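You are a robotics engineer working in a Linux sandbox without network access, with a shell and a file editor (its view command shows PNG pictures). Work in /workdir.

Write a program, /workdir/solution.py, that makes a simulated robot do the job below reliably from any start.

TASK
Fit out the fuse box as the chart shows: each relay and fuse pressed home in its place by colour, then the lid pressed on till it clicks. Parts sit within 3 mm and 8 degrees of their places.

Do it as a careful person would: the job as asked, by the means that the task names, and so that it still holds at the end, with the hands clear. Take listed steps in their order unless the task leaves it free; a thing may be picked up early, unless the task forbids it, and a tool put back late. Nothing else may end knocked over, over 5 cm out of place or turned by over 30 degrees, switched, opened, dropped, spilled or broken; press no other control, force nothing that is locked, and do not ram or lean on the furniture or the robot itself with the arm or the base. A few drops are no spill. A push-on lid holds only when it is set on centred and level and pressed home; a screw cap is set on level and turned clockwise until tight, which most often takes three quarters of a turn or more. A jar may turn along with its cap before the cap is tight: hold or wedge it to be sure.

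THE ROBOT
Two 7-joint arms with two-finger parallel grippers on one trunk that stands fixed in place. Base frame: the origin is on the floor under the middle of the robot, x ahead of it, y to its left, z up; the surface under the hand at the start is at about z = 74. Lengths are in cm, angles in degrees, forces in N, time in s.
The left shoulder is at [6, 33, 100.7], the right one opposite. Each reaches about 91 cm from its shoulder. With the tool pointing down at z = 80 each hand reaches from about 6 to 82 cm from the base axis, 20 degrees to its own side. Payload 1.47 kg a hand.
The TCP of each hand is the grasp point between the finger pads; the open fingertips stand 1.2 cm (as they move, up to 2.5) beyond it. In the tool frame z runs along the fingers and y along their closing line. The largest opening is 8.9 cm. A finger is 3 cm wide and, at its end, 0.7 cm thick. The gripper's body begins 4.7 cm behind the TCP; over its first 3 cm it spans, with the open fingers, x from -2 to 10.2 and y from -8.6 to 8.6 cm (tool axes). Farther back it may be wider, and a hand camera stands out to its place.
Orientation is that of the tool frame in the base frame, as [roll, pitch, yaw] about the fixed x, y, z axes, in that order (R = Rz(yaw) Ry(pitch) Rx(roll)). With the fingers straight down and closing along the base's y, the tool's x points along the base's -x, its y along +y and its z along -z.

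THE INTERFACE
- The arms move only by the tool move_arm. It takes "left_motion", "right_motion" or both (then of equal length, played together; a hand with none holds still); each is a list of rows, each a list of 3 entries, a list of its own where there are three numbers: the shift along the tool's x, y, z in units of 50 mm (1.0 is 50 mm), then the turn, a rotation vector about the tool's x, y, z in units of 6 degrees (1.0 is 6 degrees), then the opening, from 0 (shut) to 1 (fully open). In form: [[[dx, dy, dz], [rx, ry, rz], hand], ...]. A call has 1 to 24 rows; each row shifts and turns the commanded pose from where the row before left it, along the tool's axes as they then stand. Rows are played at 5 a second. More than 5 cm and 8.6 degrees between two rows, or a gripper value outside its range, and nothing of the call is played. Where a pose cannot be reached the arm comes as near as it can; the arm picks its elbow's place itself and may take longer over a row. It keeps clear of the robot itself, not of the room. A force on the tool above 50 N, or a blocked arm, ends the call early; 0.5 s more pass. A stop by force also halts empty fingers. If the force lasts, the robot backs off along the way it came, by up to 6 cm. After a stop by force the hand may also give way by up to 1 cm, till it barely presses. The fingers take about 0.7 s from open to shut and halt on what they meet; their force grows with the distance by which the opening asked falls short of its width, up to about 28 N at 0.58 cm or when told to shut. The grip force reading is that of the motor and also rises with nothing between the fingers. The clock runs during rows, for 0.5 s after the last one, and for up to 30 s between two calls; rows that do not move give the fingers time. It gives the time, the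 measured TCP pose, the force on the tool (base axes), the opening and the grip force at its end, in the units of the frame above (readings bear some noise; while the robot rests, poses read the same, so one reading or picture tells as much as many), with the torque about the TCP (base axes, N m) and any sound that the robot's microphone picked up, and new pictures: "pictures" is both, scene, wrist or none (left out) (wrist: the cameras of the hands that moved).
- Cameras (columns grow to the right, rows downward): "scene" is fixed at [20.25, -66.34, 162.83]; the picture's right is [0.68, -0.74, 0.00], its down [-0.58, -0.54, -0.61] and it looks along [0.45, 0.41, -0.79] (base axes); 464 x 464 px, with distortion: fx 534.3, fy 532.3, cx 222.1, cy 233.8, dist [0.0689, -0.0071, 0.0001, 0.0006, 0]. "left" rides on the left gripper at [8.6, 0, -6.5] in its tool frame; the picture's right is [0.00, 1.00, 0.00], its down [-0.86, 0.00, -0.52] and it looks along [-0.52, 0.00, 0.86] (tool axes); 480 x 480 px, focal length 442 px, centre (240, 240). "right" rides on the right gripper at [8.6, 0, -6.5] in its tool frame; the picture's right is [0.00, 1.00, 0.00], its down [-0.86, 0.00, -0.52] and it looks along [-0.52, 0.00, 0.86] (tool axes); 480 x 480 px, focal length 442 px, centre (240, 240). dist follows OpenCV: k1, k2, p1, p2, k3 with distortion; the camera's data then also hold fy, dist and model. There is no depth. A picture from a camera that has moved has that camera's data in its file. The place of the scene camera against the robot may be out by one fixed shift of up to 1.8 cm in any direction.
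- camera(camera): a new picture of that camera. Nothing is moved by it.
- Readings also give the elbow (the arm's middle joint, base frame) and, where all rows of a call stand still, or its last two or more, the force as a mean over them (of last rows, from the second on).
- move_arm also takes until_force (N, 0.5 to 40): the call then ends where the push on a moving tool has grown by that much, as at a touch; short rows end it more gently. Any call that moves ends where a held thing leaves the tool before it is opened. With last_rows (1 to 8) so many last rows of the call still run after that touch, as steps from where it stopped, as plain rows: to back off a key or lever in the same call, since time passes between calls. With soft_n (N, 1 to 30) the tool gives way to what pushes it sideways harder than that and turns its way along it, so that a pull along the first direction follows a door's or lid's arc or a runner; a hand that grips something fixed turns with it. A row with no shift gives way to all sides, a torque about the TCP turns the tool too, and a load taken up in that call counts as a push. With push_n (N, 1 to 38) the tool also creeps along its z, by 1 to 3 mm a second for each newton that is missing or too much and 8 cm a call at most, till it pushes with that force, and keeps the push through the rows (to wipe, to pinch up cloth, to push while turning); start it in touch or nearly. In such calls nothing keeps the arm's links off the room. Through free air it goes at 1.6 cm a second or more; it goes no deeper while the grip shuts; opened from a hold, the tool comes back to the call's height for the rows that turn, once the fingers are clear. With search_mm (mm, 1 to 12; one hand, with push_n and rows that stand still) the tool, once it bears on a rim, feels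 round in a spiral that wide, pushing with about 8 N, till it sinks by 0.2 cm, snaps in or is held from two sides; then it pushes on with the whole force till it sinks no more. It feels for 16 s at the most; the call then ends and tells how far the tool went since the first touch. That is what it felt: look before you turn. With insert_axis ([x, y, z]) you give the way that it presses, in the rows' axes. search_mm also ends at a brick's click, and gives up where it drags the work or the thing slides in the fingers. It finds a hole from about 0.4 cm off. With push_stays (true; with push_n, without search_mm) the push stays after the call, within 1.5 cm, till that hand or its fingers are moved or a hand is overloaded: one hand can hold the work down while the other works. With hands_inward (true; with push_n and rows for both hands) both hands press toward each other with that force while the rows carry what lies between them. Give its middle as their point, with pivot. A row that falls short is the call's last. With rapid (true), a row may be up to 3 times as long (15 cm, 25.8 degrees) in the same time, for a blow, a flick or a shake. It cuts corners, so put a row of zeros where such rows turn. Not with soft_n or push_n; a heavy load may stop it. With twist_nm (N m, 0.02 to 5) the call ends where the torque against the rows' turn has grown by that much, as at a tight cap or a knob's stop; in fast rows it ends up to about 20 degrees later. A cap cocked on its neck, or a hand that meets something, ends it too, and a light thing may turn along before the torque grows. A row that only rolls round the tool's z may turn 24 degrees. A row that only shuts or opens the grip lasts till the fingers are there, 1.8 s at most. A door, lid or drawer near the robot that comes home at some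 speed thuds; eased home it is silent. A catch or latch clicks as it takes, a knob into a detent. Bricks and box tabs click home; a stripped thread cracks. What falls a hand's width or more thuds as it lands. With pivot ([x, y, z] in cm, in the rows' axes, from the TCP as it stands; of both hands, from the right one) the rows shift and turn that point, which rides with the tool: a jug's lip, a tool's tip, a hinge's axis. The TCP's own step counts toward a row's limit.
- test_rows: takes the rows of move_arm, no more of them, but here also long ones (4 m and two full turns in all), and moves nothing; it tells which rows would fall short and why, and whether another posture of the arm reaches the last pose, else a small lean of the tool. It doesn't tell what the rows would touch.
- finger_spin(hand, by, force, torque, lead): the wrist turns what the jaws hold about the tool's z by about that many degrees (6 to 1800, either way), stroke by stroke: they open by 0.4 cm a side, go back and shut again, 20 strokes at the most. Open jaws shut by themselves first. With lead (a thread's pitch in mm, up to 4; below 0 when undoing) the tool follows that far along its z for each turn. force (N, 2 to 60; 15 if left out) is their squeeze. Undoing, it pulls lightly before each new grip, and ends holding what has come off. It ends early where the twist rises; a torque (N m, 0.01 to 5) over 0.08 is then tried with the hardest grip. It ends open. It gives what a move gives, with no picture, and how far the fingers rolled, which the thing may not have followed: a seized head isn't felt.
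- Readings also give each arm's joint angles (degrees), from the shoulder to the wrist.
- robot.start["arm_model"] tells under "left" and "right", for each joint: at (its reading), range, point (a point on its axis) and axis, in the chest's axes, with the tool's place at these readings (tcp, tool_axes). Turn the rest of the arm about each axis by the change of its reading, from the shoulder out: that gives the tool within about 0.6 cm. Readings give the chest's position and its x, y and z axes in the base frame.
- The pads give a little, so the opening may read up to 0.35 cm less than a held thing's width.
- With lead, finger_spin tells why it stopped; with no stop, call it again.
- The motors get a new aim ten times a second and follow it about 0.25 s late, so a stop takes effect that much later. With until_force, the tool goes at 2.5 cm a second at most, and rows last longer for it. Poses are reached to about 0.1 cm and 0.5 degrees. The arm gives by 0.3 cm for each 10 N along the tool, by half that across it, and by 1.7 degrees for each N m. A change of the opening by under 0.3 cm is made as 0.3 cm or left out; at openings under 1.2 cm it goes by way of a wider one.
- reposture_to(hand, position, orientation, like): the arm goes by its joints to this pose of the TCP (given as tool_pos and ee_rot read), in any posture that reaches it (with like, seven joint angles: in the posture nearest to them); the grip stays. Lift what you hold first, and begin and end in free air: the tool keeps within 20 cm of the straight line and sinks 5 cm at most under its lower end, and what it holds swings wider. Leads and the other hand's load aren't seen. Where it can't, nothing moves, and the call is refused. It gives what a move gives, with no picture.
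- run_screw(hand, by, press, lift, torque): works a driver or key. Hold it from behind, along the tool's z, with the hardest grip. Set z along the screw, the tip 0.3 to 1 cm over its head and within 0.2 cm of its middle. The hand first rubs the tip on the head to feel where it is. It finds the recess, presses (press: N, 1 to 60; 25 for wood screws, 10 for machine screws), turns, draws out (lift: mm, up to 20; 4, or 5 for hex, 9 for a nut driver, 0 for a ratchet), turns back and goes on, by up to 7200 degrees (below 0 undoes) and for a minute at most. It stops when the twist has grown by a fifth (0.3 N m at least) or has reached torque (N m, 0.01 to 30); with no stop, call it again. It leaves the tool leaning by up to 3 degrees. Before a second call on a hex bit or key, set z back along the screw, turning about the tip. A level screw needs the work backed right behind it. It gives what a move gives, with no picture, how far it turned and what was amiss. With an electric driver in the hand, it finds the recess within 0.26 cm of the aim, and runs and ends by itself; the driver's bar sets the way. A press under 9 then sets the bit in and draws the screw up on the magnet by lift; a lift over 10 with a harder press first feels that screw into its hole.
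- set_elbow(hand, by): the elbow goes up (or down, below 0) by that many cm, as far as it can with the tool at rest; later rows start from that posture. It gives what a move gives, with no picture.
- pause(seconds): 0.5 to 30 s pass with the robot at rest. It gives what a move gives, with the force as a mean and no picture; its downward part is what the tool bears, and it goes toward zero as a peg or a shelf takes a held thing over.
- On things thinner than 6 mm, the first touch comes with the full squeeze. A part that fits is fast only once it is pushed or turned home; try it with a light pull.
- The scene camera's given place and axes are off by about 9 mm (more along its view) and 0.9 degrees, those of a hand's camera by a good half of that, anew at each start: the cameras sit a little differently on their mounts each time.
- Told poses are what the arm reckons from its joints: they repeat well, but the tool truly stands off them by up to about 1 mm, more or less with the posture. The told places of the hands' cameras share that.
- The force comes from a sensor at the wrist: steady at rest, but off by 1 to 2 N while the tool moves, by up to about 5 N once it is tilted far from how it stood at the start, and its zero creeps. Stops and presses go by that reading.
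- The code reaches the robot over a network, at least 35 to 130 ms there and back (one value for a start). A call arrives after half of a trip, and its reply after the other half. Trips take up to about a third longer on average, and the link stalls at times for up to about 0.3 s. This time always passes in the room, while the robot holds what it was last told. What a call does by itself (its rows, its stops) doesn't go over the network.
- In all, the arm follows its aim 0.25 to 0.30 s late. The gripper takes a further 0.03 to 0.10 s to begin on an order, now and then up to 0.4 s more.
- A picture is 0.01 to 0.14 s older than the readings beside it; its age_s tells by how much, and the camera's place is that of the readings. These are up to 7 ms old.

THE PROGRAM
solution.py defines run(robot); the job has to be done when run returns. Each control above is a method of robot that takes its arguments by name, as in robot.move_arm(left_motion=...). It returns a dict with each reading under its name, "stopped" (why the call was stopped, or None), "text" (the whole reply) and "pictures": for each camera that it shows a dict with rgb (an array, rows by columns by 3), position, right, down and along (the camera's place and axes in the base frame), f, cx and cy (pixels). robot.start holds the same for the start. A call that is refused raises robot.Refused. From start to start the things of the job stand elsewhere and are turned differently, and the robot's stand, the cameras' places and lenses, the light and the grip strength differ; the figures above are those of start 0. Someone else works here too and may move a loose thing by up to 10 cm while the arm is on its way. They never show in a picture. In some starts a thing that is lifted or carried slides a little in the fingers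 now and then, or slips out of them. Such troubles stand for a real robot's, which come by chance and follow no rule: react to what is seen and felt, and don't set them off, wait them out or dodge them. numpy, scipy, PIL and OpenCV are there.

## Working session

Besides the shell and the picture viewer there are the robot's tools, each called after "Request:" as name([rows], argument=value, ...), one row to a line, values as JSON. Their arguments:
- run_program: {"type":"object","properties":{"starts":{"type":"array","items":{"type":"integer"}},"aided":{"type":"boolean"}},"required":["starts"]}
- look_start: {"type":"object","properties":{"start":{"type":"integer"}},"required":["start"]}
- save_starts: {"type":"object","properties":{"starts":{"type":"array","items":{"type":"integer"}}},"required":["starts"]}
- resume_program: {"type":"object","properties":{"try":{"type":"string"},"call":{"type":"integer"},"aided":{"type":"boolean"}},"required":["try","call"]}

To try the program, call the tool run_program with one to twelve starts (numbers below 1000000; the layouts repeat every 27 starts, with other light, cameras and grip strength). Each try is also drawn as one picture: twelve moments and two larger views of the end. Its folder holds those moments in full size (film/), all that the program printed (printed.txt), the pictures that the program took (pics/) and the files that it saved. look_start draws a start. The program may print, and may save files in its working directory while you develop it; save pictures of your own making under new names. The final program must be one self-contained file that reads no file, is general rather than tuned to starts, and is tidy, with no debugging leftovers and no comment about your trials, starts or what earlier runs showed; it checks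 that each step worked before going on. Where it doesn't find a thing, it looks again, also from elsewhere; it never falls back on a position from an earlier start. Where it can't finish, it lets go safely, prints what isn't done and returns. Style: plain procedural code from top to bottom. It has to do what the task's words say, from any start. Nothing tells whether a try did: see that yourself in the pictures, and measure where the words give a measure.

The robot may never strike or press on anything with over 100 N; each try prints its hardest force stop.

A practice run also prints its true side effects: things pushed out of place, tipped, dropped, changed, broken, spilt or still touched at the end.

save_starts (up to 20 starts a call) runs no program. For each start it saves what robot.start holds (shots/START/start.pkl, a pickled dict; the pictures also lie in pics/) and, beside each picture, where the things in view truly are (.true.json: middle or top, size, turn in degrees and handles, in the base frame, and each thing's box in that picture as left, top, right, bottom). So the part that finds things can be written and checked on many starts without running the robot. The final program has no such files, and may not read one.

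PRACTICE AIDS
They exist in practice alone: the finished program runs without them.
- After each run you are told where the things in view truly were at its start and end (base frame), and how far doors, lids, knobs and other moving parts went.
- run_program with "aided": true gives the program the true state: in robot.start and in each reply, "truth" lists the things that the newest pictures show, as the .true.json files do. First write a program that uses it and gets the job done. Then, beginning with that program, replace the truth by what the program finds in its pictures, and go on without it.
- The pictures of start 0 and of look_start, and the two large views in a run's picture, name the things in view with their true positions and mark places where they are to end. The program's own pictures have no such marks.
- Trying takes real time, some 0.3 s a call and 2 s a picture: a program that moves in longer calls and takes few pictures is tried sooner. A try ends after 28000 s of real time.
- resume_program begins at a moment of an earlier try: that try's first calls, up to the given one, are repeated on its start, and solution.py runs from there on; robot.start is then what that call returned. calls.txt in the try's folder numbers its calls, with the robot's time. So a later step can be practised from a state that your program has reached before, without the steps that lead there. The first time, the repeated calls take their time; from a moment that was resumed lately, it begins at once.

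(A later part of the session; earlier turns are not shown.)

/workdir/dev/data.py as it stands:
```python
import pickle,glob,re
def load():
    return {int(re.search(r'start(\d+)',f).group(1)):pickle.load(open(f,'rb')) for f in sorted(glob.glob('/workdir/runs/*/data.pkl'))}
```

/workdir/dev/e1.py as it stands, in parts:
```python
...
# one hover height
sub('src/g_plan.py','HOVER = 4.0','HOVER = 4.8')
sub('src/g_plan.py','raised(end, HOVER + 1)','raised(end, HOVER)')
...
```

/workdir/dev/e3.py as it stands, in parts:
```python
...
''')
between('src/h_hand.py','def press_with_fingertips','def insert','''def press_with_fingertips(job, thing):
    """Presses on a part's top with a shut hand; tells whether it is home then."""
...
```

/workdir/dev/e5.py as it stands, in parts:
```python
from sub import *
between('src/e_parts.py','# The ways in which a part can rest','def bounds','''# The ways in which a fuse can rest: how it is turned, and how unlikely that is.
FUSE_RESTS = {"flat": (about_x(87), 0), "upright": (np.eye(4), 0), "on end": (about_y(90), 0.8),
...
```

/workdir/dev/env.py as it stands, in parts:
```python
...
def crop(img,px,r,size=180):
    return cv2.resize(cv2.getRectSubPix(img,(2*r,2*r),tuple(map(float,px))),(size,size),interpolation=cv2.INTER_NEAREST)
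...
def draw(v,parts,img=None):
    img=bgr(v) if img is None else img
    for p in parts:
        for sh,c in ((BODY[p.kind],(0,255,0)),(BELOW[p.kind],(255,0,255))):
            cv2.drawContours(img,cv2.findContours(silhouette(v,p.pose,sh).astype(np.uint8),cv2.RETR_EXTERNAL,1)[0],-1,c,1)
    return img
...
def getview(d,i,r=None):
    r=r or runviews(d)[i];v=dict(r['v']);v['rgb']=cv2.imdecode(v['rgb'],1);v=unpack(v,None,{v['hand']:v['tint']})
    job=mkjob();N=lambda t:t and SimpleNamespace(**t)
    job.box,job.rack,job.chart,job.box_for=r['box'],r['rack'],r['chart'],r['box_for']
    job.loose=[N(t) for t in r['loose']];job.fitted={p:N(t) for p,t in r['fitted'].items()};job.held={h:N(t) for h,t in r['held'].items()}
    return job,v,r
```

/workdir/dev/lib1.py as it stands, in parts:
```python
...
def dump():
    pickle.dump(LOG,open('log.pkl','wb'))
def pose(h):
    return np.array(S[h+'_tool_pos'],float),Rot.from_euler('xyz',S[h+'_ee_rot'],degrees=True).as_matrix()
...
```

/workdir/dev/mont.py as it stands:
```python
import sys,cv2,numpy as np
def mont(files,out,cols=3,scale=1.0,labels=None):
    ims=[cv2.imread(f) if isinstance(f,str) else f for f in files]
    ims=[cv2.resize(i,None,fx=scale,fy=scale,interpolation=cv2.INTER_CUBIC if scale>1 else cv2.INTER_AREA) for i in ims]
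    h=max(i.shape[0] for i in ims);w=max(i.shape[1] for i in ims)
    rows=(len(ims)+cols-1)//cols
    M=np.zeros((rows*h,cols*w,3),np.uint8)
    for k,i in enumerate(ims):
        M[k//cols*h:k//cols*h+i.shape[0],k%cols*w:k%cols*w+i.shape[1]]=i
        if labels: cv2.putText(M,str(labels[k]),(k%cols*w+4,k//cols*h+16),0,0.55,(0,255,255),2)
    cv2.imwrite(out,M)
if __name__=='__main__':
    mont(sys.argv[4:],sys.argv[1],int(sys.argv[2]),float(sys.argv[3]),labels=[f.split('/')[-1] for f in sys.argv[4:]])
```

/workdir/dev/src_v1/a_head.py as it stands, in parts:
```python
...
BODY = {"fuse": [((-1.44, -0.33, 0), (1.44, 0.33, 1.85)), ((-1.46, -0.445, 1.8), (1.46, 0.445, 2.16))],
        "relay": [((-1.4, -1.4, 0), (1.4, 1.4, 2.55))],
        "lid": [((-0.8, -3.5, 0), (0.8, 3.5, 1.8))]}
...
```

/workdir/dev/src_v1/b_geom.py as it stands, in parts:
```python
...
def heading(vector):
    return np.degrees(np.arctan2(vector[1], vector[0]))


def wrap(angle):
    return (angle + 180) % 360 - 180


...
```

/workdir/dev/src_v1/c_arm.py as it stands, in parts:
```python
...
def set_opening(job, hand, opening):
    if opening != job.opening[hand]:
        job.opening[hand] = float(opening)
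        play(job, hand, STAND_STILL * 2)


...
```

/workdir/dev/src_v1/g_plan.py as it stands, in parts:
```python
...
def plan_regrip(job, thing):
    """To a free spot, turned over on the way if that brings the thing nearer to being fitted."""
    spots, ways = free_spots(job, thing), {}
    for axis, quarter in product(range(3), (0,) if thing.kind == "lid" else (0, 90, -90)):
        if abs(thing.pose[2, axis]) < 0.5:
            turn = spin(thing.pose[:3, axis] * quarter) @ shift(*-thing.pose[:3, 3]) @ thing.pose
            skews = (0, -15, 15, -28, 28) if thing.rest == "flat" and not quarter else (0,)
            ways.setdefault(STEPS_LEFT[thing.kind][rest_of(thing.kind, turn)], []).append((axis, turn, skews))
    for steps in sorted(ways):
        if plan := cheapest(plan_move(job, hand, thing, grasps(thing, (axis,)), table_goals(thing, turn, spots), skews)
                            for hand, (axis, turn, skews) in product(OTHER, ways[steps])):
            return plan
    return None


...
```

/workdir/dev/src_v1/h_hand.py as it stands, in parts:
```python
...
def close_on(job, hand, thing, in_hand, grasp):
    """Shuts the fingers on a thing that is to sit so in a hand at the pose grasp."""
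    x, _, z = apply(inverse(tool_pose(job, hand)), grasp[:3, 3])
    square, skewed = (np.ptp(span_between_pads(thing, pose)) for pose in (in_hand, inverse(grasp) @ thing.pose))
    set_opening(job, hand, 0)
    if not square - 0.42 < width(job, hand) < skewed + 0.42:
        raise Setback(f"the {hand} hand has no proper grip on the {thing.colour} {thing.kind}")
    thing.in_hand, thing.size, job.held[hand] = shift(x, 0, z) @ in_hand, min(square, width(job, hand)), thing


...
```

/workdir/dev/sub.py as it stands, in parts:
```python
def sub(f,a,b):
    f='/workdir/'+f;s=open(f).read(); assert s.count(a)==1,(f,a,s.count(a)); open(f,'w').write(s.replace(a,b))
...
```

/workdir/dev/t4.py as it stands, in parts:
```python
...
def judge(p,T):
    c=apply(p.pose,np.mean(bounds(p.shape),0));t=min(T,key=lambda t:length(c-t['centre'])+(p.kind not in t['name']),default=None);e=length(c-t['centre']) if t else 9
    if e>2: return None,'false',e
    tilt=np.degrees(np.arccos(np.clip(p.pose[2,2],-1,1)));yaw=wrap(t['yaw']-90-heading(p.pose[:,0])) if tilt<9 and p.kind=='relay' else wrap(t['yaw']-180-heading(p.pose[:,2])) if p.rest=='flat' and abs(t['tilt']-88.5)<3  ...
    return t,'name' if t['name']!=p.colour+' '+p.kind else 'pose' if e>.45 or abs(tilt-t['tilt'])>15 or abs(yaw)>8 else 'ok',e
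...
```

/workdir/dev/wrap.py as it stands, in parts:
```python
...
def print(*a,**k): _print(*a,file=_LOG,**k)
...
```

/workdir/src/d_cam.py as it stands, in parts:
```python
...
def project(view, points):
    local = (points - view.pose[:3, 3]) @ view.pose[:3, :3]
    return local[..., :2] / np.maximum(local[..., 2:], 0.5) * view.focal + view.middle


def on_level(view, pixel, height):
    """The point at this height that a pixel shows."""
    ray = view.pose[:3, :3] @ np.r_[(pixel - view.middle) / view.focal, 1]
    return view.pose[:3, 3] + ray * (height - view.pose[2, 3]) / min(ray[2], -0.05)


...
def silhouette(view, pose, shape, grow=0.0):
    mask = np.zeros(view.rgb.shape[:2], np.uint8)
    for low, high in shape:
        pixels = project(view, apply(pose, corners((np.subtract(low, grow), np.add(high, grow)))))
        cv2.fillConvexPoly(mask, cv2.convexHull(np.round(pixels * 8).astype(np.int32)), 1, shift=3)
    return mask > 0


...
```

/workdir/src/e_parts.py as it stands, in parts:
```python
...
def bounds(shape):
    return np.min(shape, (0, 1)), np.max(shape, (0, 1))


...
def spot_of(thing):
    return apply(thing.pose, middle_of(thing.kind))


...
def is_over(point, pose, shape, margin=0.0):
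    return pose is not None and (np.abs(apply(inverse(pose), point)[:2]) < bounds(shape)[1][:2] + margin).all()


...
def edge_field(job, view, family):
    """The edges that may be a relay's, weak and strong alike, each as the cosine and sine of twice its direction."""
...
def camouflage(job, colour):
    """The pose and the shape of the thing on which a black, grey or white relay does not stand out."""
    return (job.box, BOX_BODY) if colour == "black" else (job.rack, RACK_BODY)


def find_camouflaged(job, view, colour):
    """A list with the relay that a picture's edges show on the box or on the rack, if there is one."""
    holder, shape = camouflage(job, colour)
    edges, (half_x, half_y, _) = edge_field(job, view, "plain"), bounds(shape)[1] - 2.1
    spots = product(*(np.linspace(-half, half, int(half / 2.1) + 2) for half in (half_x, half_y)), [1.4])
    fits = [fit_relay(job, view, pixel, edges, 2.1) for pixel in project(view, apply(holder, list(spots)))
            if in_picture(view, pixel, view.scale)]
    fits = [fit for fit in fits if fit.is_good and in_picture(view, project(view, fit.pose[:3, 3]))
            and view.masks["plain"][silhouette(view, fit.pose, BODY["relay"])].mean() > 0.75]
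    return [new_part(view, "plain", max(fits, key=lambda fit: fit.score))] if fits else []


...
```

```bash
cd /workdir && cat dev/t4.py dev/env.py dev/sv.py dev/sab.py dev/wrap.py dev/sub.py; ls runs | tail -30
```

```text
# perception over a data set: t4.py set.pkl
import env
from env import *
import multiprocessing as mp,time
from collections import Counter
np_=env.new_part
def f(view,family,fit): p=np_(view,family,fit);p.fit=fit;return p
env.new_part=f
def judge(p,T):
    c=apply(p.pose,np.mean(bounds(p.shape),0));t=min(T,key=lambda t:length(c-t['centre'])+(p.kind not in t['name']),default=None);e=length(c-t['centre']) if t else 9
    if e>2: return None,'false',e
    tilt=np.degrees(np.arccos(np.clip(p.pose[2,2],-1,1)));yaw=wrap(t['yaw']-90-heading(p.pose[:,0])) if tilt<9 and p.kind=='relay' else wrap(t['yaw']-180-heading(p.pose[:,2])) if p.rest=='flat' and abs(t['tilt']-88.5)<3 else 0
    return t,'name' if t['name']!=p.colour+' '+p.kind else 'pose' if e>.45 or abs(tilt-t['tilt'])>15 or abs(yaw)>8 else 'ok',e
def one(a):
    d,i,r=a;job,v,r=getview(d,i,r);out=[];used=[]
    for p in find_parts(job,v):
        t,k,e=judge(p,r['T']);used.append(t);out.append(dict(d=d,i=i,t=t,k=k,e=e,p=p))
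    return out+[dict(d=d,i=i,t=t,k='missed',p=None) for t in r['T'] if t['clear'] and t not in used]
if __name__=='__main__':
    S=pickle.load(open(sys.argv[1],'rb'));t0=time.time()
    O=sum(mp.Pool(2).map(one,S,8),[]);pickle.dump(O,open('/tmp/t4.pkl','wb'));print(round(time.time()-t0))
    G={}
    for o in O: t=o['t'];G.setdefault((t['name'].split()[-1],t['on'],'target' if t['target'] else '') if t else (o['p'].kind,'',''),[]).append(o)
    for k,g in sorted(G.items()):
        ok=[o for o in g if o['k'] in('ok','false')]
        print(*k,dict(Counter(o['k'] for o in g)),*(('err',np.percentile([o['e'] for o in ok],(50,95)),'score',np.percentile([o['p'].fit.score for o in ok],(0,5,100))) if ok else ()))
import sys,glob,pickle,json,os
sys.path.insert(0,'/workdir/dev')
from mont import mont
from data import load
for f in sorted(glob.glob('/workdir/src/*.py')): exec(compile(open(f).read(),f,'exec'))
np.set_printoptions(precision=2,suppress=True,linewidth=180)
def unpack(v,mount=None,tint=None):
    v=SimpleNamespace(**v);v.rgb=v.rgb.astype(np.float32)
    if mount is not None: v.pose=v.told@mount[v.hand]
    v.scale=pixels_per_cm(v,on_level(v,v.middle,76))
    develop(v,tint.get(v.hand) if tint else None)
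    if tint is not None: tint.setdefault(v.hand,v.tint)
    return v
def bgr(v): return np.ascontiguousarray(v.rgb[...,::-1].astype(np.uint8))
def shotview(i,h):
    s=pickle.load(open(f'/workdir/shots/{i}/start.pkl','rb'));p=s['pictures'][h]
    return unpack(dict(hand=h,rgb=p['rgb'],told=told_camera(p),pose=told_camera(p),focal=p['f'],middle=np.array([239.5,239.5]),tool=tool_pose(SimpleNamespace(readings=s),h),opening=8.9)),json.load(open(f'/workdir/shots/{i}/pics/000_{h}.true.json'))['things']
COLS={'wood':(80,110,140),'green':(0,255,0),'plate':(128,64,0),'blue':(255,0,0),'purple':(255,0,160),'red':(0,0,255),'rust':(0,128,255),'yellow':(0,255,255),'pale':(255,255,255),'dark':(0,0,0)}
def cm(v):
    o=np.full((480,480,3),128,np.uint8)
    for k,c in COLS.items(): o[v.masks[k]]=c
    return o
def crop(img,px,r,size=180):
    return cv2.resize(cv2.getRectSubPix(img,(2*r,2*r),tuple(map(float,px))),(size,size),interpolation=cv2.INTER_NEAREST)
def mkjob(): return SimpleNamespace(table=74.,box=None,rack=None,chart=None,loose=[],fitted={})
def draw(v,parts,img=None):
    img=bgr(v) if img is None else img
    for p in parts:
        for sh,c in ((BODY[p.kind],(0,255,0)),(BELOW[p.kind],(255,0,255))):
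            cv2.drawContours(img,cv2.findContours(silhouette(v,p.pose,sh).astype(np.uint8),cv2.RETR_EXTERNAL,1)[0],-1,c,1)
    return img
def setup(d):
    job=mkjob();TI={};T={t['name']:t for t in d['truth']}
    V=[unpack(v,d['mount'],TI) for v in d['survey']]
    job.box=d['box'];job.rack=d['box']@shift(-6.5,28.5,-2.7)
    c=T['fuse chart'];job.chart=shift(*c['centre'][:2],74)@about_z(c['yaw']+90)@shift(-10.1,0,0)@about_y(-60.5)
    job.loose=[new_thing('lid','lid',find_lid(job,V),'upright')]
    return job,TI,V
_VC={}
def runviews(d):
    if d not in _VC: _VC[d]=pickle.load(open(f'/workdir/runs/{d}/views.pkl','rb'))
    return _VC[d]
def getview(d,i,r=None):
    r=r or runviews(d)[i];v=dict(r['v']);v['rgb']=cv2.imdecode(v['rgb'],1);v=unpack(v,None,{v['hand']:v['tint']})
    job=mkjob();N=lambda t:t and SimpleNamespace(**t)
    job.box,job.rack,job.chart,job.box_for=r['box'],r['rack'],r['chart'],r['box_for']
    job.loose=[N(t) for t in r['loose']];job.fitted={p:N(t) for p,t in r['fitted'].items()};job.held={h:N(t) for h,t in r['held'].items()}
    return job,v,r
# sv.py scale cols run:idx,idx ...   (parts drawn where the picture was a look)
from env import *
I=[];L=[]
for a in sys.argv[3:]:
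    d,ix=a.split(':')
    for i in map(int,ix.split(',')):
        job,v,r=getview(d,i);h=job.held[v.hand]
        if h: h.pose=v.tool@h.in_hand;P=[h]
        else: P=find_parts(job,v);print(d,i,r['where'][-4:-2],[(p.colour,p.kind[0],p.rest,round(float(p.share),2),spot_of(p)) for p in P])
        I.append(draw(v,P));L.append(f'{d[-7:]}:{i}')
mont(I,'/workdir/v/a.png',int(sys.argv[2]),float(sys.argv[1]),L)

SAB=SimpleNamespace(done=set(),rng=None,lost={},place=None)
def sab_target(job,thing,key):
    u=SAB.rng.uniform
    box=apply(job.box,(u(-5,5),u(-9,9),0));rack=apply(job.rack,(u(-3.5,3.5),u(-8,8),0));gap=apply(job.box,(u(-7,5),u(12,18),-3))
    return dict(R1=box,R2=rack,R3=rack if u()<.6 else box,R4=gap if u()<.5 else box,F7=rack,F9=box,F2=gap,F4=box,lid=apply(job.box,(u(-2,2),u(-4,1),0))).get(key)
@_wrap('work_on')
def _(o,job,place):
    SAB.place=place
    if SAB.lost.get(place,0)>=2: job.setbacks=9;raise Setback('given up')
    try: o(job,place)
    except Setback as s:
        if 'can be found' in str(s) or 'cannot be' in str(s): SAB.lost[place]=SAB.lost.get(place,0)+1
        raise
@_wrap('carry')
def _(o,job,hand,goal):
    SAB.rng=SAB.rng or np.random.default_rng(int(abs(job.box[0,3])*1e4));t=job.held[hand];p=sab_target(job,t,SAB.place)
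    if p is not None and SAB.place not in SAB.done:
        for src in (goal,tool_pose(job,hand)@t.in_hand):
            pose=src.copy();pose[:3,3]=p;pose=raised(pose,p[2]+4.2-lowest(pose,t.shape))
            if can_reach(job,hand,pose@inverse(t.in_hand)):
                SAB.done.add(SAB.place);o(job,hand,pose)
                set_opening(job,hand,min(8.9,width(job,hand)+1.5));play(job,hand,STAND_STILL*3);rise(job,hand,2);set_opening(job,hand,0)
                raise Setback('STAGED DROP')
    o(job,hand,goal)

# ================================================================ dev wrapper
import pickle,time,traceback
np.set_printoptions(precision=2,suppress=True,linewidth=200)
DEV=SimpleNamespace(views=[],events=[],truth={},job=None,t0=time.time())
def _wrap(name):
    def deco(f):
        orig=globals()[name];globals()[name]=lambda *a,**k:f(orig,*a,**k)
    return deco
def _log(*a): print(f"[{DEV.job.readings['t']:.0f} c{DEV.calls}]",*a)
DEV.calls=0
@_wrap('new_job')
def _(o,robot):
    DEV.job=o(robot);return DEV.job
@_wrap('command')
def _(o,job,control,**k):
    DEV.calls+=1
    try: r=o(job,control,**k)
    except Setback:
        _log('refused',control,*([k['hand'],joint_angles(job,k['hand']).round(),np.round(k['like']),tool_pose(job,k['hand'])[:3,3].round(),np.round(k['position'])] if 'like' in k else []));raise
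    f=max(length(r.get(h+'_force',0)) for h in OTHER)
    if r.get('stopped') or r.get('heard') or f>max(9,k.get('push_n',0)+5):
        _log('   ',control,{a:b for a,b in k.items() if a in('push_n','until_force','search_mm')},str(r.get('stopped'))[:70],'| heard',r.get('heard'),'F',round(f),[v for a,v in r.items() if 'since' in a])
    return r
def _state(job): return dict(box=job.box,rack=job.rack,chart=job.chart,loose=[dict(vars(t)) for t in job.loose],fitted={p:dict(vars(t)) for p,t in job.fitted.items()},held={h:t and dict(vars(t)) for h,t in job.held.items()},box_for=dict(job.box_for))
@_wrap('take_picture')
def _(o,job,hand):
    v=o(job,hand)
    DEV.views.append(dict(v={**{k:getattr(v,k) for k in('hand','told','pose','focal','middle','tool','opening','tint')},'rgb':cv2.imencode('.png',v.rgb.astype(np.uint8))[1]},truth=job.readings.get('truth'),call=DEV.calls,t=job.readings['t'],where=[f.name for f in traceback.extract_stack() if f.name not in('_','<lambda>')][-5:],**_state(job)))
    return v
def _true(job,thing,pose):
    T=[t for t in job.readings.get('truth') or [] if t['name'].endswith(thing.kind) and (thing.kind=='lid' or t['name'].startswith(thing.colour))]
    if not T: return ''
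    c=apply(pose,np.mean(bounds(thing.shape),0));t=min(T,key=lambda t:length(c-t['centre']))
    return f"true-est {t['centre']-c} tilt {t['tilt']} yaw {wrap(t['yaw']-90-heading(pose[:,0])) if pose[2,2]>.9 else wrap(t['yaw']-180-heading(pose[:,2])):.0f}"
@_wrap('next_step')
def _(o,job,thing,place):
    t=time.process_time();p,a=o(job,thing,place)
    _log(place,thing.colour,thing.rest,spot_of(thing),_true(job,thing,thing.pose),'->',a.__name__,p.hand,f'cost {p.cost:.1f} tilt {np.degrees(np.arcsin(p.grasp[2,0])):.0f} open {p.opening:.1f} cpu {time.process_time()-t:.0f} v{len(DEV.views)-1} k{DEV.events[-1][0]}')
    return p,a
@_wrap('close_on')
def _(o,job,hand,thing,*a):
    try: o(job,hand,thing,*a)
    finally: _log('    closed',hand,width(job,hand),job.readings[hand+'_gripper_force'],job.readings[hand+'_force'])
    if EXTRA: take_picture(job,hand)
@_wrap('carry')
def _(o,job,hand,*a):
    o(job,hand,*a)
    if EXTRA:
        take_picture(job,hand);t=job.held[hand];_log('    carried',width(job,hand),_true(job,t,tool_pose(job,hand)@t.in_hand),f'v{len(DEV.views)-1}')
@_wrap('push_down')
def _(o,job,hand,*a,**k):
    r=o(job,hand,*a,**k);t=job.held[hand]
    if t and (a[0] in(30,1)): _log('    pushed',apply(inverse(job.box_for[hand])@tool_pose(job,hand),t.in_hand[:3,3]),width(job,hand),job.readings[hand+'_force'])
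    return r
@_wrap('press_with_fingertips')
def _(o,job,*a):
    r=o(job,*a);_log('    tips',r,job.clicked);return r
@_wrap('stands_in_place')
def _(o,view,part):
    r=o(view,part)
    DEV.scores.append(round(words_match(view,part.pose) if part.kind=='relay' else float(sample(view.masks[part.family].astype(np.float32),project(view, apply(part.pose @ shift(0, 0, 2.16), grid(1.3, 0.35, 0.05)))).mean()),2));return r
@_wrap('inspect_box')
def _(o,job):
    DEV.scores=[];o(job);_log('inspect',min(DEV.scores[:4]),min(DEV.scores[4:]),len(DEV.scores),f'v{len(DEV.views)-1}')
def _check(o,job,*a):
    DEV.events.append((DEV.calls,pickle.dumps({k:v for k,v in vars(job).items() if k not in('robot','readings')})));return o(job,*a)
_wrap('locate_part')(_check);_wrap('locate_lid')(_check)
def _resume(robot,d,call):
    job=SimpleNamespace(**pickle.loads(dict(pickle.load(open(f'/workdir/runs/{d}/jobs.pkl','rb')))[call]),robot=robot,readings=dict(robot.start))
    DEV.job=job;DEV.calls=call;return job
@_wrap('get_ready')
def _(o,job):
    o(job);_log('box',*[job.box_for[h][:3,3] for h in OTHER],'rack',job.rack[:3,3]-job.box[:3,3],''.join(c[:3] for c in job.colours.values())=='blagrewhibrooragrebluyelgrebluyelredora',len(job.loose),sorted(t.colour[:4] for t in job.loose))
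_print=print;_LOG=open('log.txt','w',buffering=1)
def print(*a,**k): _print(*a,file=_LOG,**k)
@_wrap('run')
def _(o,robot):
    try: o(robot)
    except Exception as e:
        print(traceback.format_exc());_print('CRASH',repr(e),traceback.extract_tb(e.__traceback__)[-1])
    pickle.dump(DEV.events,open('jobs.pkl','wb'));pickle.dump(DEV.views,open('views.pkl','wb'))
    _print('fitted',len(DEV.job.fitted),'real',round(time.time()-DEV.t0),'cpu',round(time.process_time()))
def sub(f,a,b):
    f='/workdir/'+f;s=open(f).read(); assert s.count(a)==1,(f,a,s.count(a)); open(f,'w').write(s.replace(a,b))
def between(f,a,b,new):
    f='/workdir/'+f;s=open(f).read();i=s.index(a);j=s.index(b,i) if b else len(s);open(f,'w').write(s[:i]+new+s[j:])
011_start16
012_start0
013_start0
014_start1
014_start2
014_start25
014_start3
014_start5
014_start6
014_start7
014_start9
015_start25
016_start1
016_start10
016_start12
016_start13
016_start15
016_start18
016_start19
016_start20
016_start22
016_start3
016_start4
016_start8
017_start12
017_start19
017_start20
017_start22
017_start3
017_start8
```

```bash
cd /workdir/dev && cat > q6.py <<'E'
from env import *
O=pickle.load(open('/tmp/t4.pkl','rb'))
from collections import Counter
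C=Counter()
for o in O:
    if o['k'] in('pose','name'):
        p,t=o['p'],o['t']
        tilt=np.degrees(np.arccos(np.clip(p.pose[2,2],-1,1)))
        yaw=wrap(t['yaw']-90-heading(p.pose[:,0])) if tilt<9 else wrap(t['yaw']-180-heading(p.pose[:,2]))
        C[(o['k'],p.kind,t['on'],bool(t['target']),p.rest,round(t['tilt']/10)*10,round(yaw/10)*10,o['e']>.45)]+=1
for k,v in sorted(C.items()): print(k,v)
E
python q6.py
```

```text
('name', 'fuse', 'rack', False, 'flat', 0, 10, True) 1
('name', 'relay', 'table', False, 'upside down', 180, -180, False) 2
('pose', 'fuse', 'box', False, 'flat', 90, -180, False) 1
('pose', 'fuse', 'box', False, 'flat', 90, 180, False) 2
('pose', 'fuse', 'box', False, 'upright', 50, -170, True) 1
('pose', 'fuse', 'box', True, 'flat', 90, -180, False) 1
('pose', 'fuse', 'box', True, 'flat', 90, 180, False) 1
('pose', 'fuse', 'rack', False, 'flat', 90, 180, False) 1
('pose', 'fuse', 'rack', False, 'flat', 140, 0, True) 2
('pose', 'fuse', 'rack', False, 'upright', 0, -10, True) 2
('pose', 'fuse', 'rack', False, 'upright', 0, 0, True) 1
('pose', 'fuse', 'rack', False, 'upright', 140, -180, True) 1
('pose', 'fuse', 'rack', True, 'flat', 40, 0, True) 1
('pose', 'fuse', 'rack', True, 'flat', 60, 180, True) 1
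('pose', 'fuse', 'rack', True, 'flat', 140, 0, True) 1
('pose', 'fuse', 'table', False, 'flat', 80, -60, True) 2
('pose', 'fuse', 'table', False, 'flat', 80, 70, True) 3
('pose', 'fuse', 'table', False, 'flat', 90, -180, False) 12
('pose', 'fuse', 'table', False, 'flat', 90, -90, False) 1
('pose', 'fuse', 'table', False, 'flat', 90, -90, True) 1
('pose', 'fuse', 'table', False, 'flat', 90, -80, False) 3
('pose', 'fuse', 'table', False, 'flat', 90, -80, True) 1
('pose', 'fuse', 'table', False, 'flat', 90, 180, False) 10
('pose', 'fuse', 'table', True, 'flat', 70, 0, False) 1
('pose', 'fuse', 'table', True, 'flat', 90, -180, False) 11
('pose', 'fuse', 'table', True, 'flat', 90, -80, True) 1
('pose', 'fuse', 'table', True, 'flat', 90, 80, False) 1
('pose', 'fuse', 'table', True, 'flat', 90, 180, False) 21
('pose', 'fuse', 'table', True, 'upside down', 0, -180, False) 1
('pose', 'fuse', 'table', True, 'upside down', 0, 0, False) 3
('pose', 'relay', 'box', False, 'flat', 90, -90, False) 1
('pose', 'relay', 'box', False, 'flat', 90, 90, True) 1
('pose', 'relay', 'box', True, 'flat', 90, -90, False) 4
('pose', 'relay', 'table', False, 'askew', 90, 0, True) 1
('pose', 'relay', 'table', False, 'askew', 90, 90, True) 1
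('pose', 'relay', 'table', False, 'flat', 90, -180, False) 1
('pose', 'relay', 'table', False, 'flat', 90, -90, False) 3
('pose', 'relay', 'table', False, 'flat', 90, 90, False) 3
('pose', 'relay', 'table', False, 'flat', 90, 110, False) 8
('pose', 'relay', 'table', True, 'flat', 90, -180, False) 1
('pose', 'relay', 'table', True, 'flat', 90, -90, False) 7
('pose', 'relay', 'table', True, 'flat', 90, 90, False) 10
```

```bash
cd /workdir/dev && sed -i "s/round(float(p.share),2),//" sv.py && cat > q7.py <<'E'
from env import *
O=pickle.load(open('/tmp/t4.pkl','rb'))
I=[];L=[]
for o in O:
    p,t=o['p'],o['t']
    if t and t['target'] and (o['k'] in('pose','name') and (o['e']>.45 or p.rest=='upside down' or t['tilt']<80) or o['k']=='missed' and ('fuse' in t['name'] or t['on']=='table')) or p and p.rest=='askew' and o['k']!='ok':
        job,v,r=getview(o['d'],o['i'])
        I.append(crop(draw(v,[p] if p else []),project(v,np.array(t['centre'])),int(3.5*v.scale),200));L.append(f"{o['d'][:3]}.{o['d'][9:]}:{o['i']} {p.rest if p else ''}")
        print(L[-1],t['name'],t['tilt'],t['centre'],round(v.scale))
mont(I,'/workdir/v/a.png',6,1,L)
E
python q7.py
```

```text
014.9:24 askew white relay 90 [68.5, 11.8, 75.4] 22
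017.12:112 flat blue fuse 87 [71.1, -5.5, 74.8] 21
017.12:148 upside down orange fuse 0 [46.9, -2.0, 75.7] 21
017.12:197 upside down yellow fuse 0 [47.1, -18.0, 75.7] 21
017.22:57  green fuse 8 [54.2, 8.4, 76.2] 21
017.22:57  yellow fuse 8 [54.2, 12.3, 76.2] 21
017.22:88 askew brown relay 90 [73.1, 10.5, 75.4] 22
017.22:89  green fuse 8 [54.2, 8.4, 76.2] 21
017.22:126 flat green fuse 60 [55.7, 6.3, 76.5] 21
017.22:127  green fuse 87 [55.7, 6.0, 76.1] 21
017.22:142 flat blue fuse 71 [62.6, -4.9, 74.6] 21
017.22:171  red fuse 47 [62.1, -23.5, 79.8] 18
017.3:131 upside down orange fuse 0 [47.0, -18.0, 75.7] 22
017.3:161 flat green fuse 135 [65.1, 12.2, 77.2] 21
017.3:188 upside down orange fuse 0 [47.1, 0.0, 75.7] 23
017.8:126 flat green fuse 38 [60.4, 10.3, 77.1] 22
```

View /workdir/v/a.png

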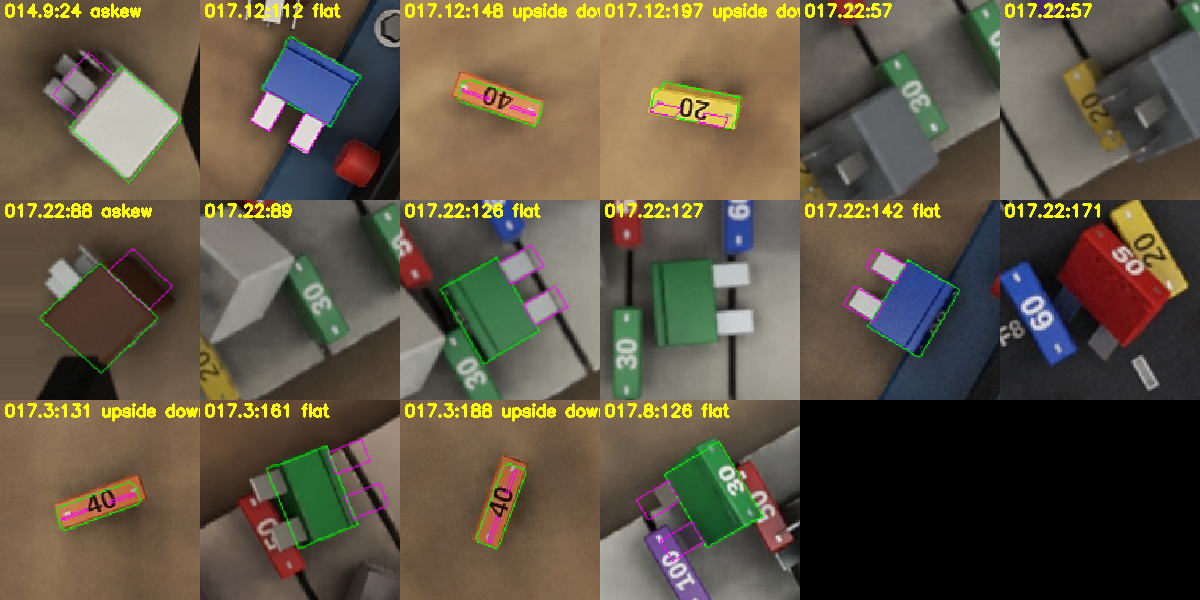

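```bash
cd /workdir/dev && cat > t5.py <<'E'
from t4 import *
def one(a):
    d,i,r=a;job,v,r=getview(d,i,r);out=[]
    if v.scale<15: return out
    mid=on_level(v,v.middle,77)
    for colour in('black','grey'):
        if not is_over(mid,*camouflage(job,colour),2): continue
        T=[t for t in r['T'] if t['name'] in (('black relay',) if colour=='black' else('grey relay','white relay')) and is_over(np.array(t['centre']),*camouflage(job,colour),.5)]
        if not T and (hash((i,len(d)))%3): continue
        t0=time.process_time();P=find_camouflaged(job,v,colour);dt=time.process_time()-t0
        for p in P:
            t,k,e=judge(p,r['T']);out.append(dict(d=d,i=i,t=t,k=k,e=e,p=p,c=colour,dt=dt))
        if not P: out.append(dict(d=d,i=i,t=T[0] if T else None,k='missed' if T else 'empty',p=None,c=colour,dt=dt))
    return out
if __name__=='__main__':
    S=pickle.load(open(sys.argv[1],'rb'));t0=time.time()
    O=sum(mp.Pool(2).map(one,S,8),[]);pickle.dump(O,open('/tmp/t5.pkl','wb'));print(round(time.time()-t0),max(o['dt'] for o in O))
    print(Counter((o['c'],o['k']) for o in O))
    for o in O:
        if o['k']!='empty':
            p,t=o['p'],o['t'];print(o['d'],o['i'],o['k'],*((t['name'],t['tilt'],t['clear'],t['target']) if t else()),*(('|',p.colour,p.rest,round(p.shade,2),round(p.fit.share,2),round(p.fit.score,1),round(o['e'],2)) if p else()))
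E
OMP_NUM_THREADS=1 python t5.py set1.pkl | cut -c1-140 | head -90
```

```text
Still running in the background as job /tmp/bash_jobs.1000/a809ce12c4b1 (pid 4794).
```

```bash
cat /tmp/bash_jobs.1000/a809ce12c4b1/std*
```

```text
628 30.073547239999982
Counter({('grey', 'pose'): 19, ('black', 'pose'): 14, ('grey', 'false'): 11, ('grey', 'ok'): 11, ('black', 'false'): 8, ('black', 'ok'): 2, 
014_start2 70 false | white askew 0.63 0.58 2.2 3.75
014_start2 76 false | white askew 0.64 0.58 2.1 6.37
014_start25 78 false | white askew 0.47 0.59 2.4 4.66
014_start25 102 false | white askew 0.54 0.54 2.3 3.42
014_start6 80 false | white askew 0.54 0.57 2.1 7.15
014_start7 78 false | white askew 0.56 0.58 2.1 4.4
016_start13 74 false | white askew 0.57 0.58 2.1 6.53
016_start13 82 false | white askew 0.52 0.57 2.5 5.2
017_start12 25 pose black relay 90 True True | black flat -0.63 0.77 5.0 0.06
017_start12 80 pose white relay 90 True True | white flat 0.63 0.79 4.2 1.19
017_start12 119 pose white relay 90 True False | white flat 0.6 0.67 3.8 0.08
017_start12 122 false | black askew -0.44 0.5 2.8 8.65
017_start12 141 pose white relay 90 True True | white flat 0.58 0.66 3.1 0.06
017_start12 142 pose black relay 90 True False | black flat -0.86 0.66 4.0 0.07
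017_start19 27 pose black relay 90 True False | black flat -0.68 0.71 4.6 0.08
017_start19 88 pose black relay 90 True False | black flat -1.14 0.58 4.6 0.09
017_start19 105 false | black askew -0.62 0.57 3.5 4.67
017_start19 112 false | white askew 0.6 0.55 2.1 3.53
017_start19 119 false | black askew -0.55 0.43 2.8 8.05
017_start19 161 false | black askew -0.59 0.6 3.5 4.74
017_start19 190 pose black relay 90 True False | black askew -0.7 0.57 3.4 0.71
017_start19 191 pose black relay 90 True True | black askew -0.93 0.63 3.7 0.69
017_start20 25 ok black relay 0 True True | black upright -0.63 0.88 8.9 0.03
017_start20 57 pose grey relay 90 True True | grey flat 0.3 0.54 2.4 0.9
017_start20 95 pose grey relay 90 True False | grey askew 0.29 0.6 3.0 0.91
017_start20 99 ok black relay 0 True False | black upright -0.82 0.54 7.3 0.06
017_start20 119 pose black relay 90 True False | black flat -0.89 0.62 4.0 0.08
017_start20 120 pose black relay 90 True False | black flat -0.99 0.65 3.6 0.13
017_start20 123 pose grey relay 90 False False | grey askew 0.15 0.52 3.3 0.81
017_start20 132 pose grey relay 90 True False | grey askew 0.2 0.46 3.2 0.46
017_start20 133 pose black relay 90 True True | black flat -0.85 0.61 4.0 0.08
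017_start22 25 pose black relay 90 True False | black flat -1.07 0.58 4.0 0.09
017_start22 57 pose grey relay 139 True True | grey askew 0.18 0.57 3.5 1.8
017_start22 89 pose white relay 134 True True | white askew 0.6 0.69 3.6 1.05
017_start22 125 pose white relay 134 True False | white askew 0.55 0.63 3.5 0.89
017_start22 126 pose white relay 135 True False | white askew 0.54 0.6 3.3 0.74
017_start22 127 ok white relay 180 True False | white upside down 0.59 0.81 4.4 0.1
017_start22 134 ok white relay 180 True False | white upside down 0.5 0.67 4.3 0.15
017_start22 136 false | black askew -0.47 0.59 3.0 4.75
017_start22 141 pose white relay 180 False False | white askew 0.46 0.49 2.4 1.24
017_start22 142 false | black askew -0.79 0.57 2.8 9.5
017_start22 146 ok white relay 180 True True | white upside down 0.53 0.8 4.5 0.12
017_start22 166 ok white relay 180 True False | white upside down 0.54 0.79 4.2 0.15
017_start22 170 false | black askew -0.78 0.34 3.6 4.54
017_start22 171 pose black relay 90 True False | black flat -0.82 0.68 4.3 0.03
017_start3 27 pose black relay 90 True True | black flat -0.79 0.8 4.4 0.07
017_start3 59 ok grey relay 180 True True | grey upside down 0.15 0.45 2.8 0.08
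017_start3 91 ok grey relay 180 True True | grey upside down 0.14 0.34 2.3 0.07
017_start3 118 pose black relay 90 True False | black flat -1.04 0.76 4.3 0.11
017_start3 146 ok grey relay 180 True False | grey upside down 0.11 0.4 2.6 0.1
017_start3 148 ok grey relay 180 True False | grey askew 0.01 0.41 3.0 0.25
017_start3 151 ok grey relay 180 True False | grey upside down 0.12 0.44 3.5 0.06
017_start3 161 pose grey relay 180 True False | grey askew -0.02 0.54 3.6 0.41
017_start3 167 false | white askew 0.54 0.54 2.0 5.93
017_start3 169 missed grey relay 180 False False
017_start8 26 pose black relay 90 True False | black flat -0.97 0.51 4.0 0.05
017_start8 58 pose grey relay 113 True True | grey flat 0.26 0.52 2.4 0.72
017_start8 90 pose grey relay 113 True False | grey flat 0.29 0.4 2.3 0.97
017_start8 126 pose grey relay 113 True False | grey askew 0.3 0.4 2.5 1.86
017_start8 127 pose grey relay 90 True False | grey askew 0.25 0.46 2.6 1.15
017_start8 129 false | white askew 0.53 0.57 2.1 4.66
017_start8 131 false | black askew -0.52 0.51 2.4 3.37
017_start8 144 ok grey relay 90 True True | grey askew 0.23 0.48 2.1 0.15
017_start8 145 pose grey relay 90 True True | grey askew 0.22 0.49 2.8 0.49
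017_start8 146 pose grey relay 90 True True | grey askew 0.28 0.54 3.1 0.48
017_start8 156 missed black relay 90 False False
017_start8 172 ok grey relay 90 True False | grey flat 0.3 0.47 2.4 0.05
```

```bash
cd /workdir/dev && cat > q8.py <<'E'
from env import *
O=pickle.load(open('/tmp/t5.pkl','rb'))
I=[];L=[];nf=0
for o in O:
    p,t=o['p'],o['t']
    if p and o['e']>.3:
        if o['k']=='false':
            nf+=1
            if nf%3: continue
        job,v,r=getview(o['d'],o['i'])
        v.rgb=np.clip(255*(v.rgb/255)**.7,0,255)
        I.append(crop(draw(v,[p]),project(v,spot_of(p)),int(3.7*v.scale),200));L.append(f"{o['d'][:3]}.{o['d'][9:]}:{o['i']} {p.rest[:4]} {'T' if t and t['target'] else ''}")
mont(I,'/workdir/v/a.png',6,1,L)
E
python q8.py
```

```text
(no output)
```

View /workdir/v/a.png

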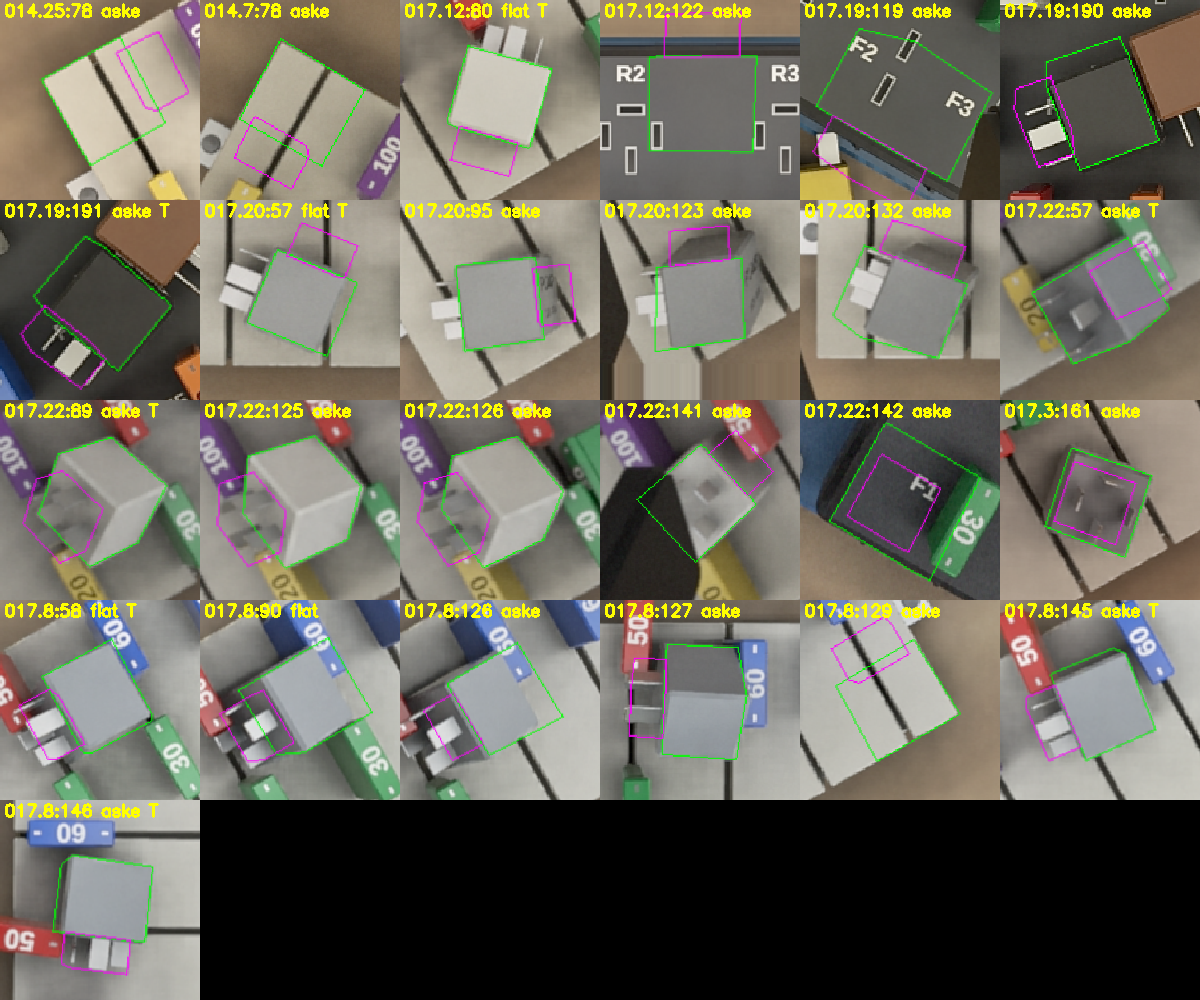

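```bash
cd /workdir/dev && cat > e6.py <<'E'
from sub import *
sub('src/e_parts.py','''    edges, (half_x, half_y, _) = edge_field(job, view, "plain"), bounds(shape)[1] - 2.1
    spots = product(*(np.linspace(-half, half, int(half / 2.1) + 2) for half in (half_x, half_y)), [1.4])
''','''    edges, corner = edge_field(job, view, "plain"), bounds(shape)[1]
    edges[silhouette(view, holder, shape, 0.3) & ~silhouette(view, holder, [(-corner, corner)], -0.3)] = 0
    spots = product(*(np.linspace(-half, half, int(half / 2.1) + 2) for half in corner[:2] - 2.1), [1.4])
''')
sub('src/g_plan.py','''(0,) if thing.kind == "lid" else (0, 90, -90)):''','''(0,) if thing.kind == "lid" or thing.rest == "askew" else (0, 90, -90)):''')
sub('src/h_hand.py','''    set_opening(job, hand, 0)
    if not square - 0.42''','''    if thing.rest == "askew":
        square = np.ptp(bounds(BODY[thing.kind]), axis=0).min()
    set_opening(job, hand, 0)
    if not square - 0.42''')
E
python e6.py; cd ..; ./mk.sh dev dev/sab.py; cd dev; (OMP_NUM_THREADS=1 python t5.py set1.pkl > /tmp/t5.txt &) 
```

```text
1763 solution.py
```

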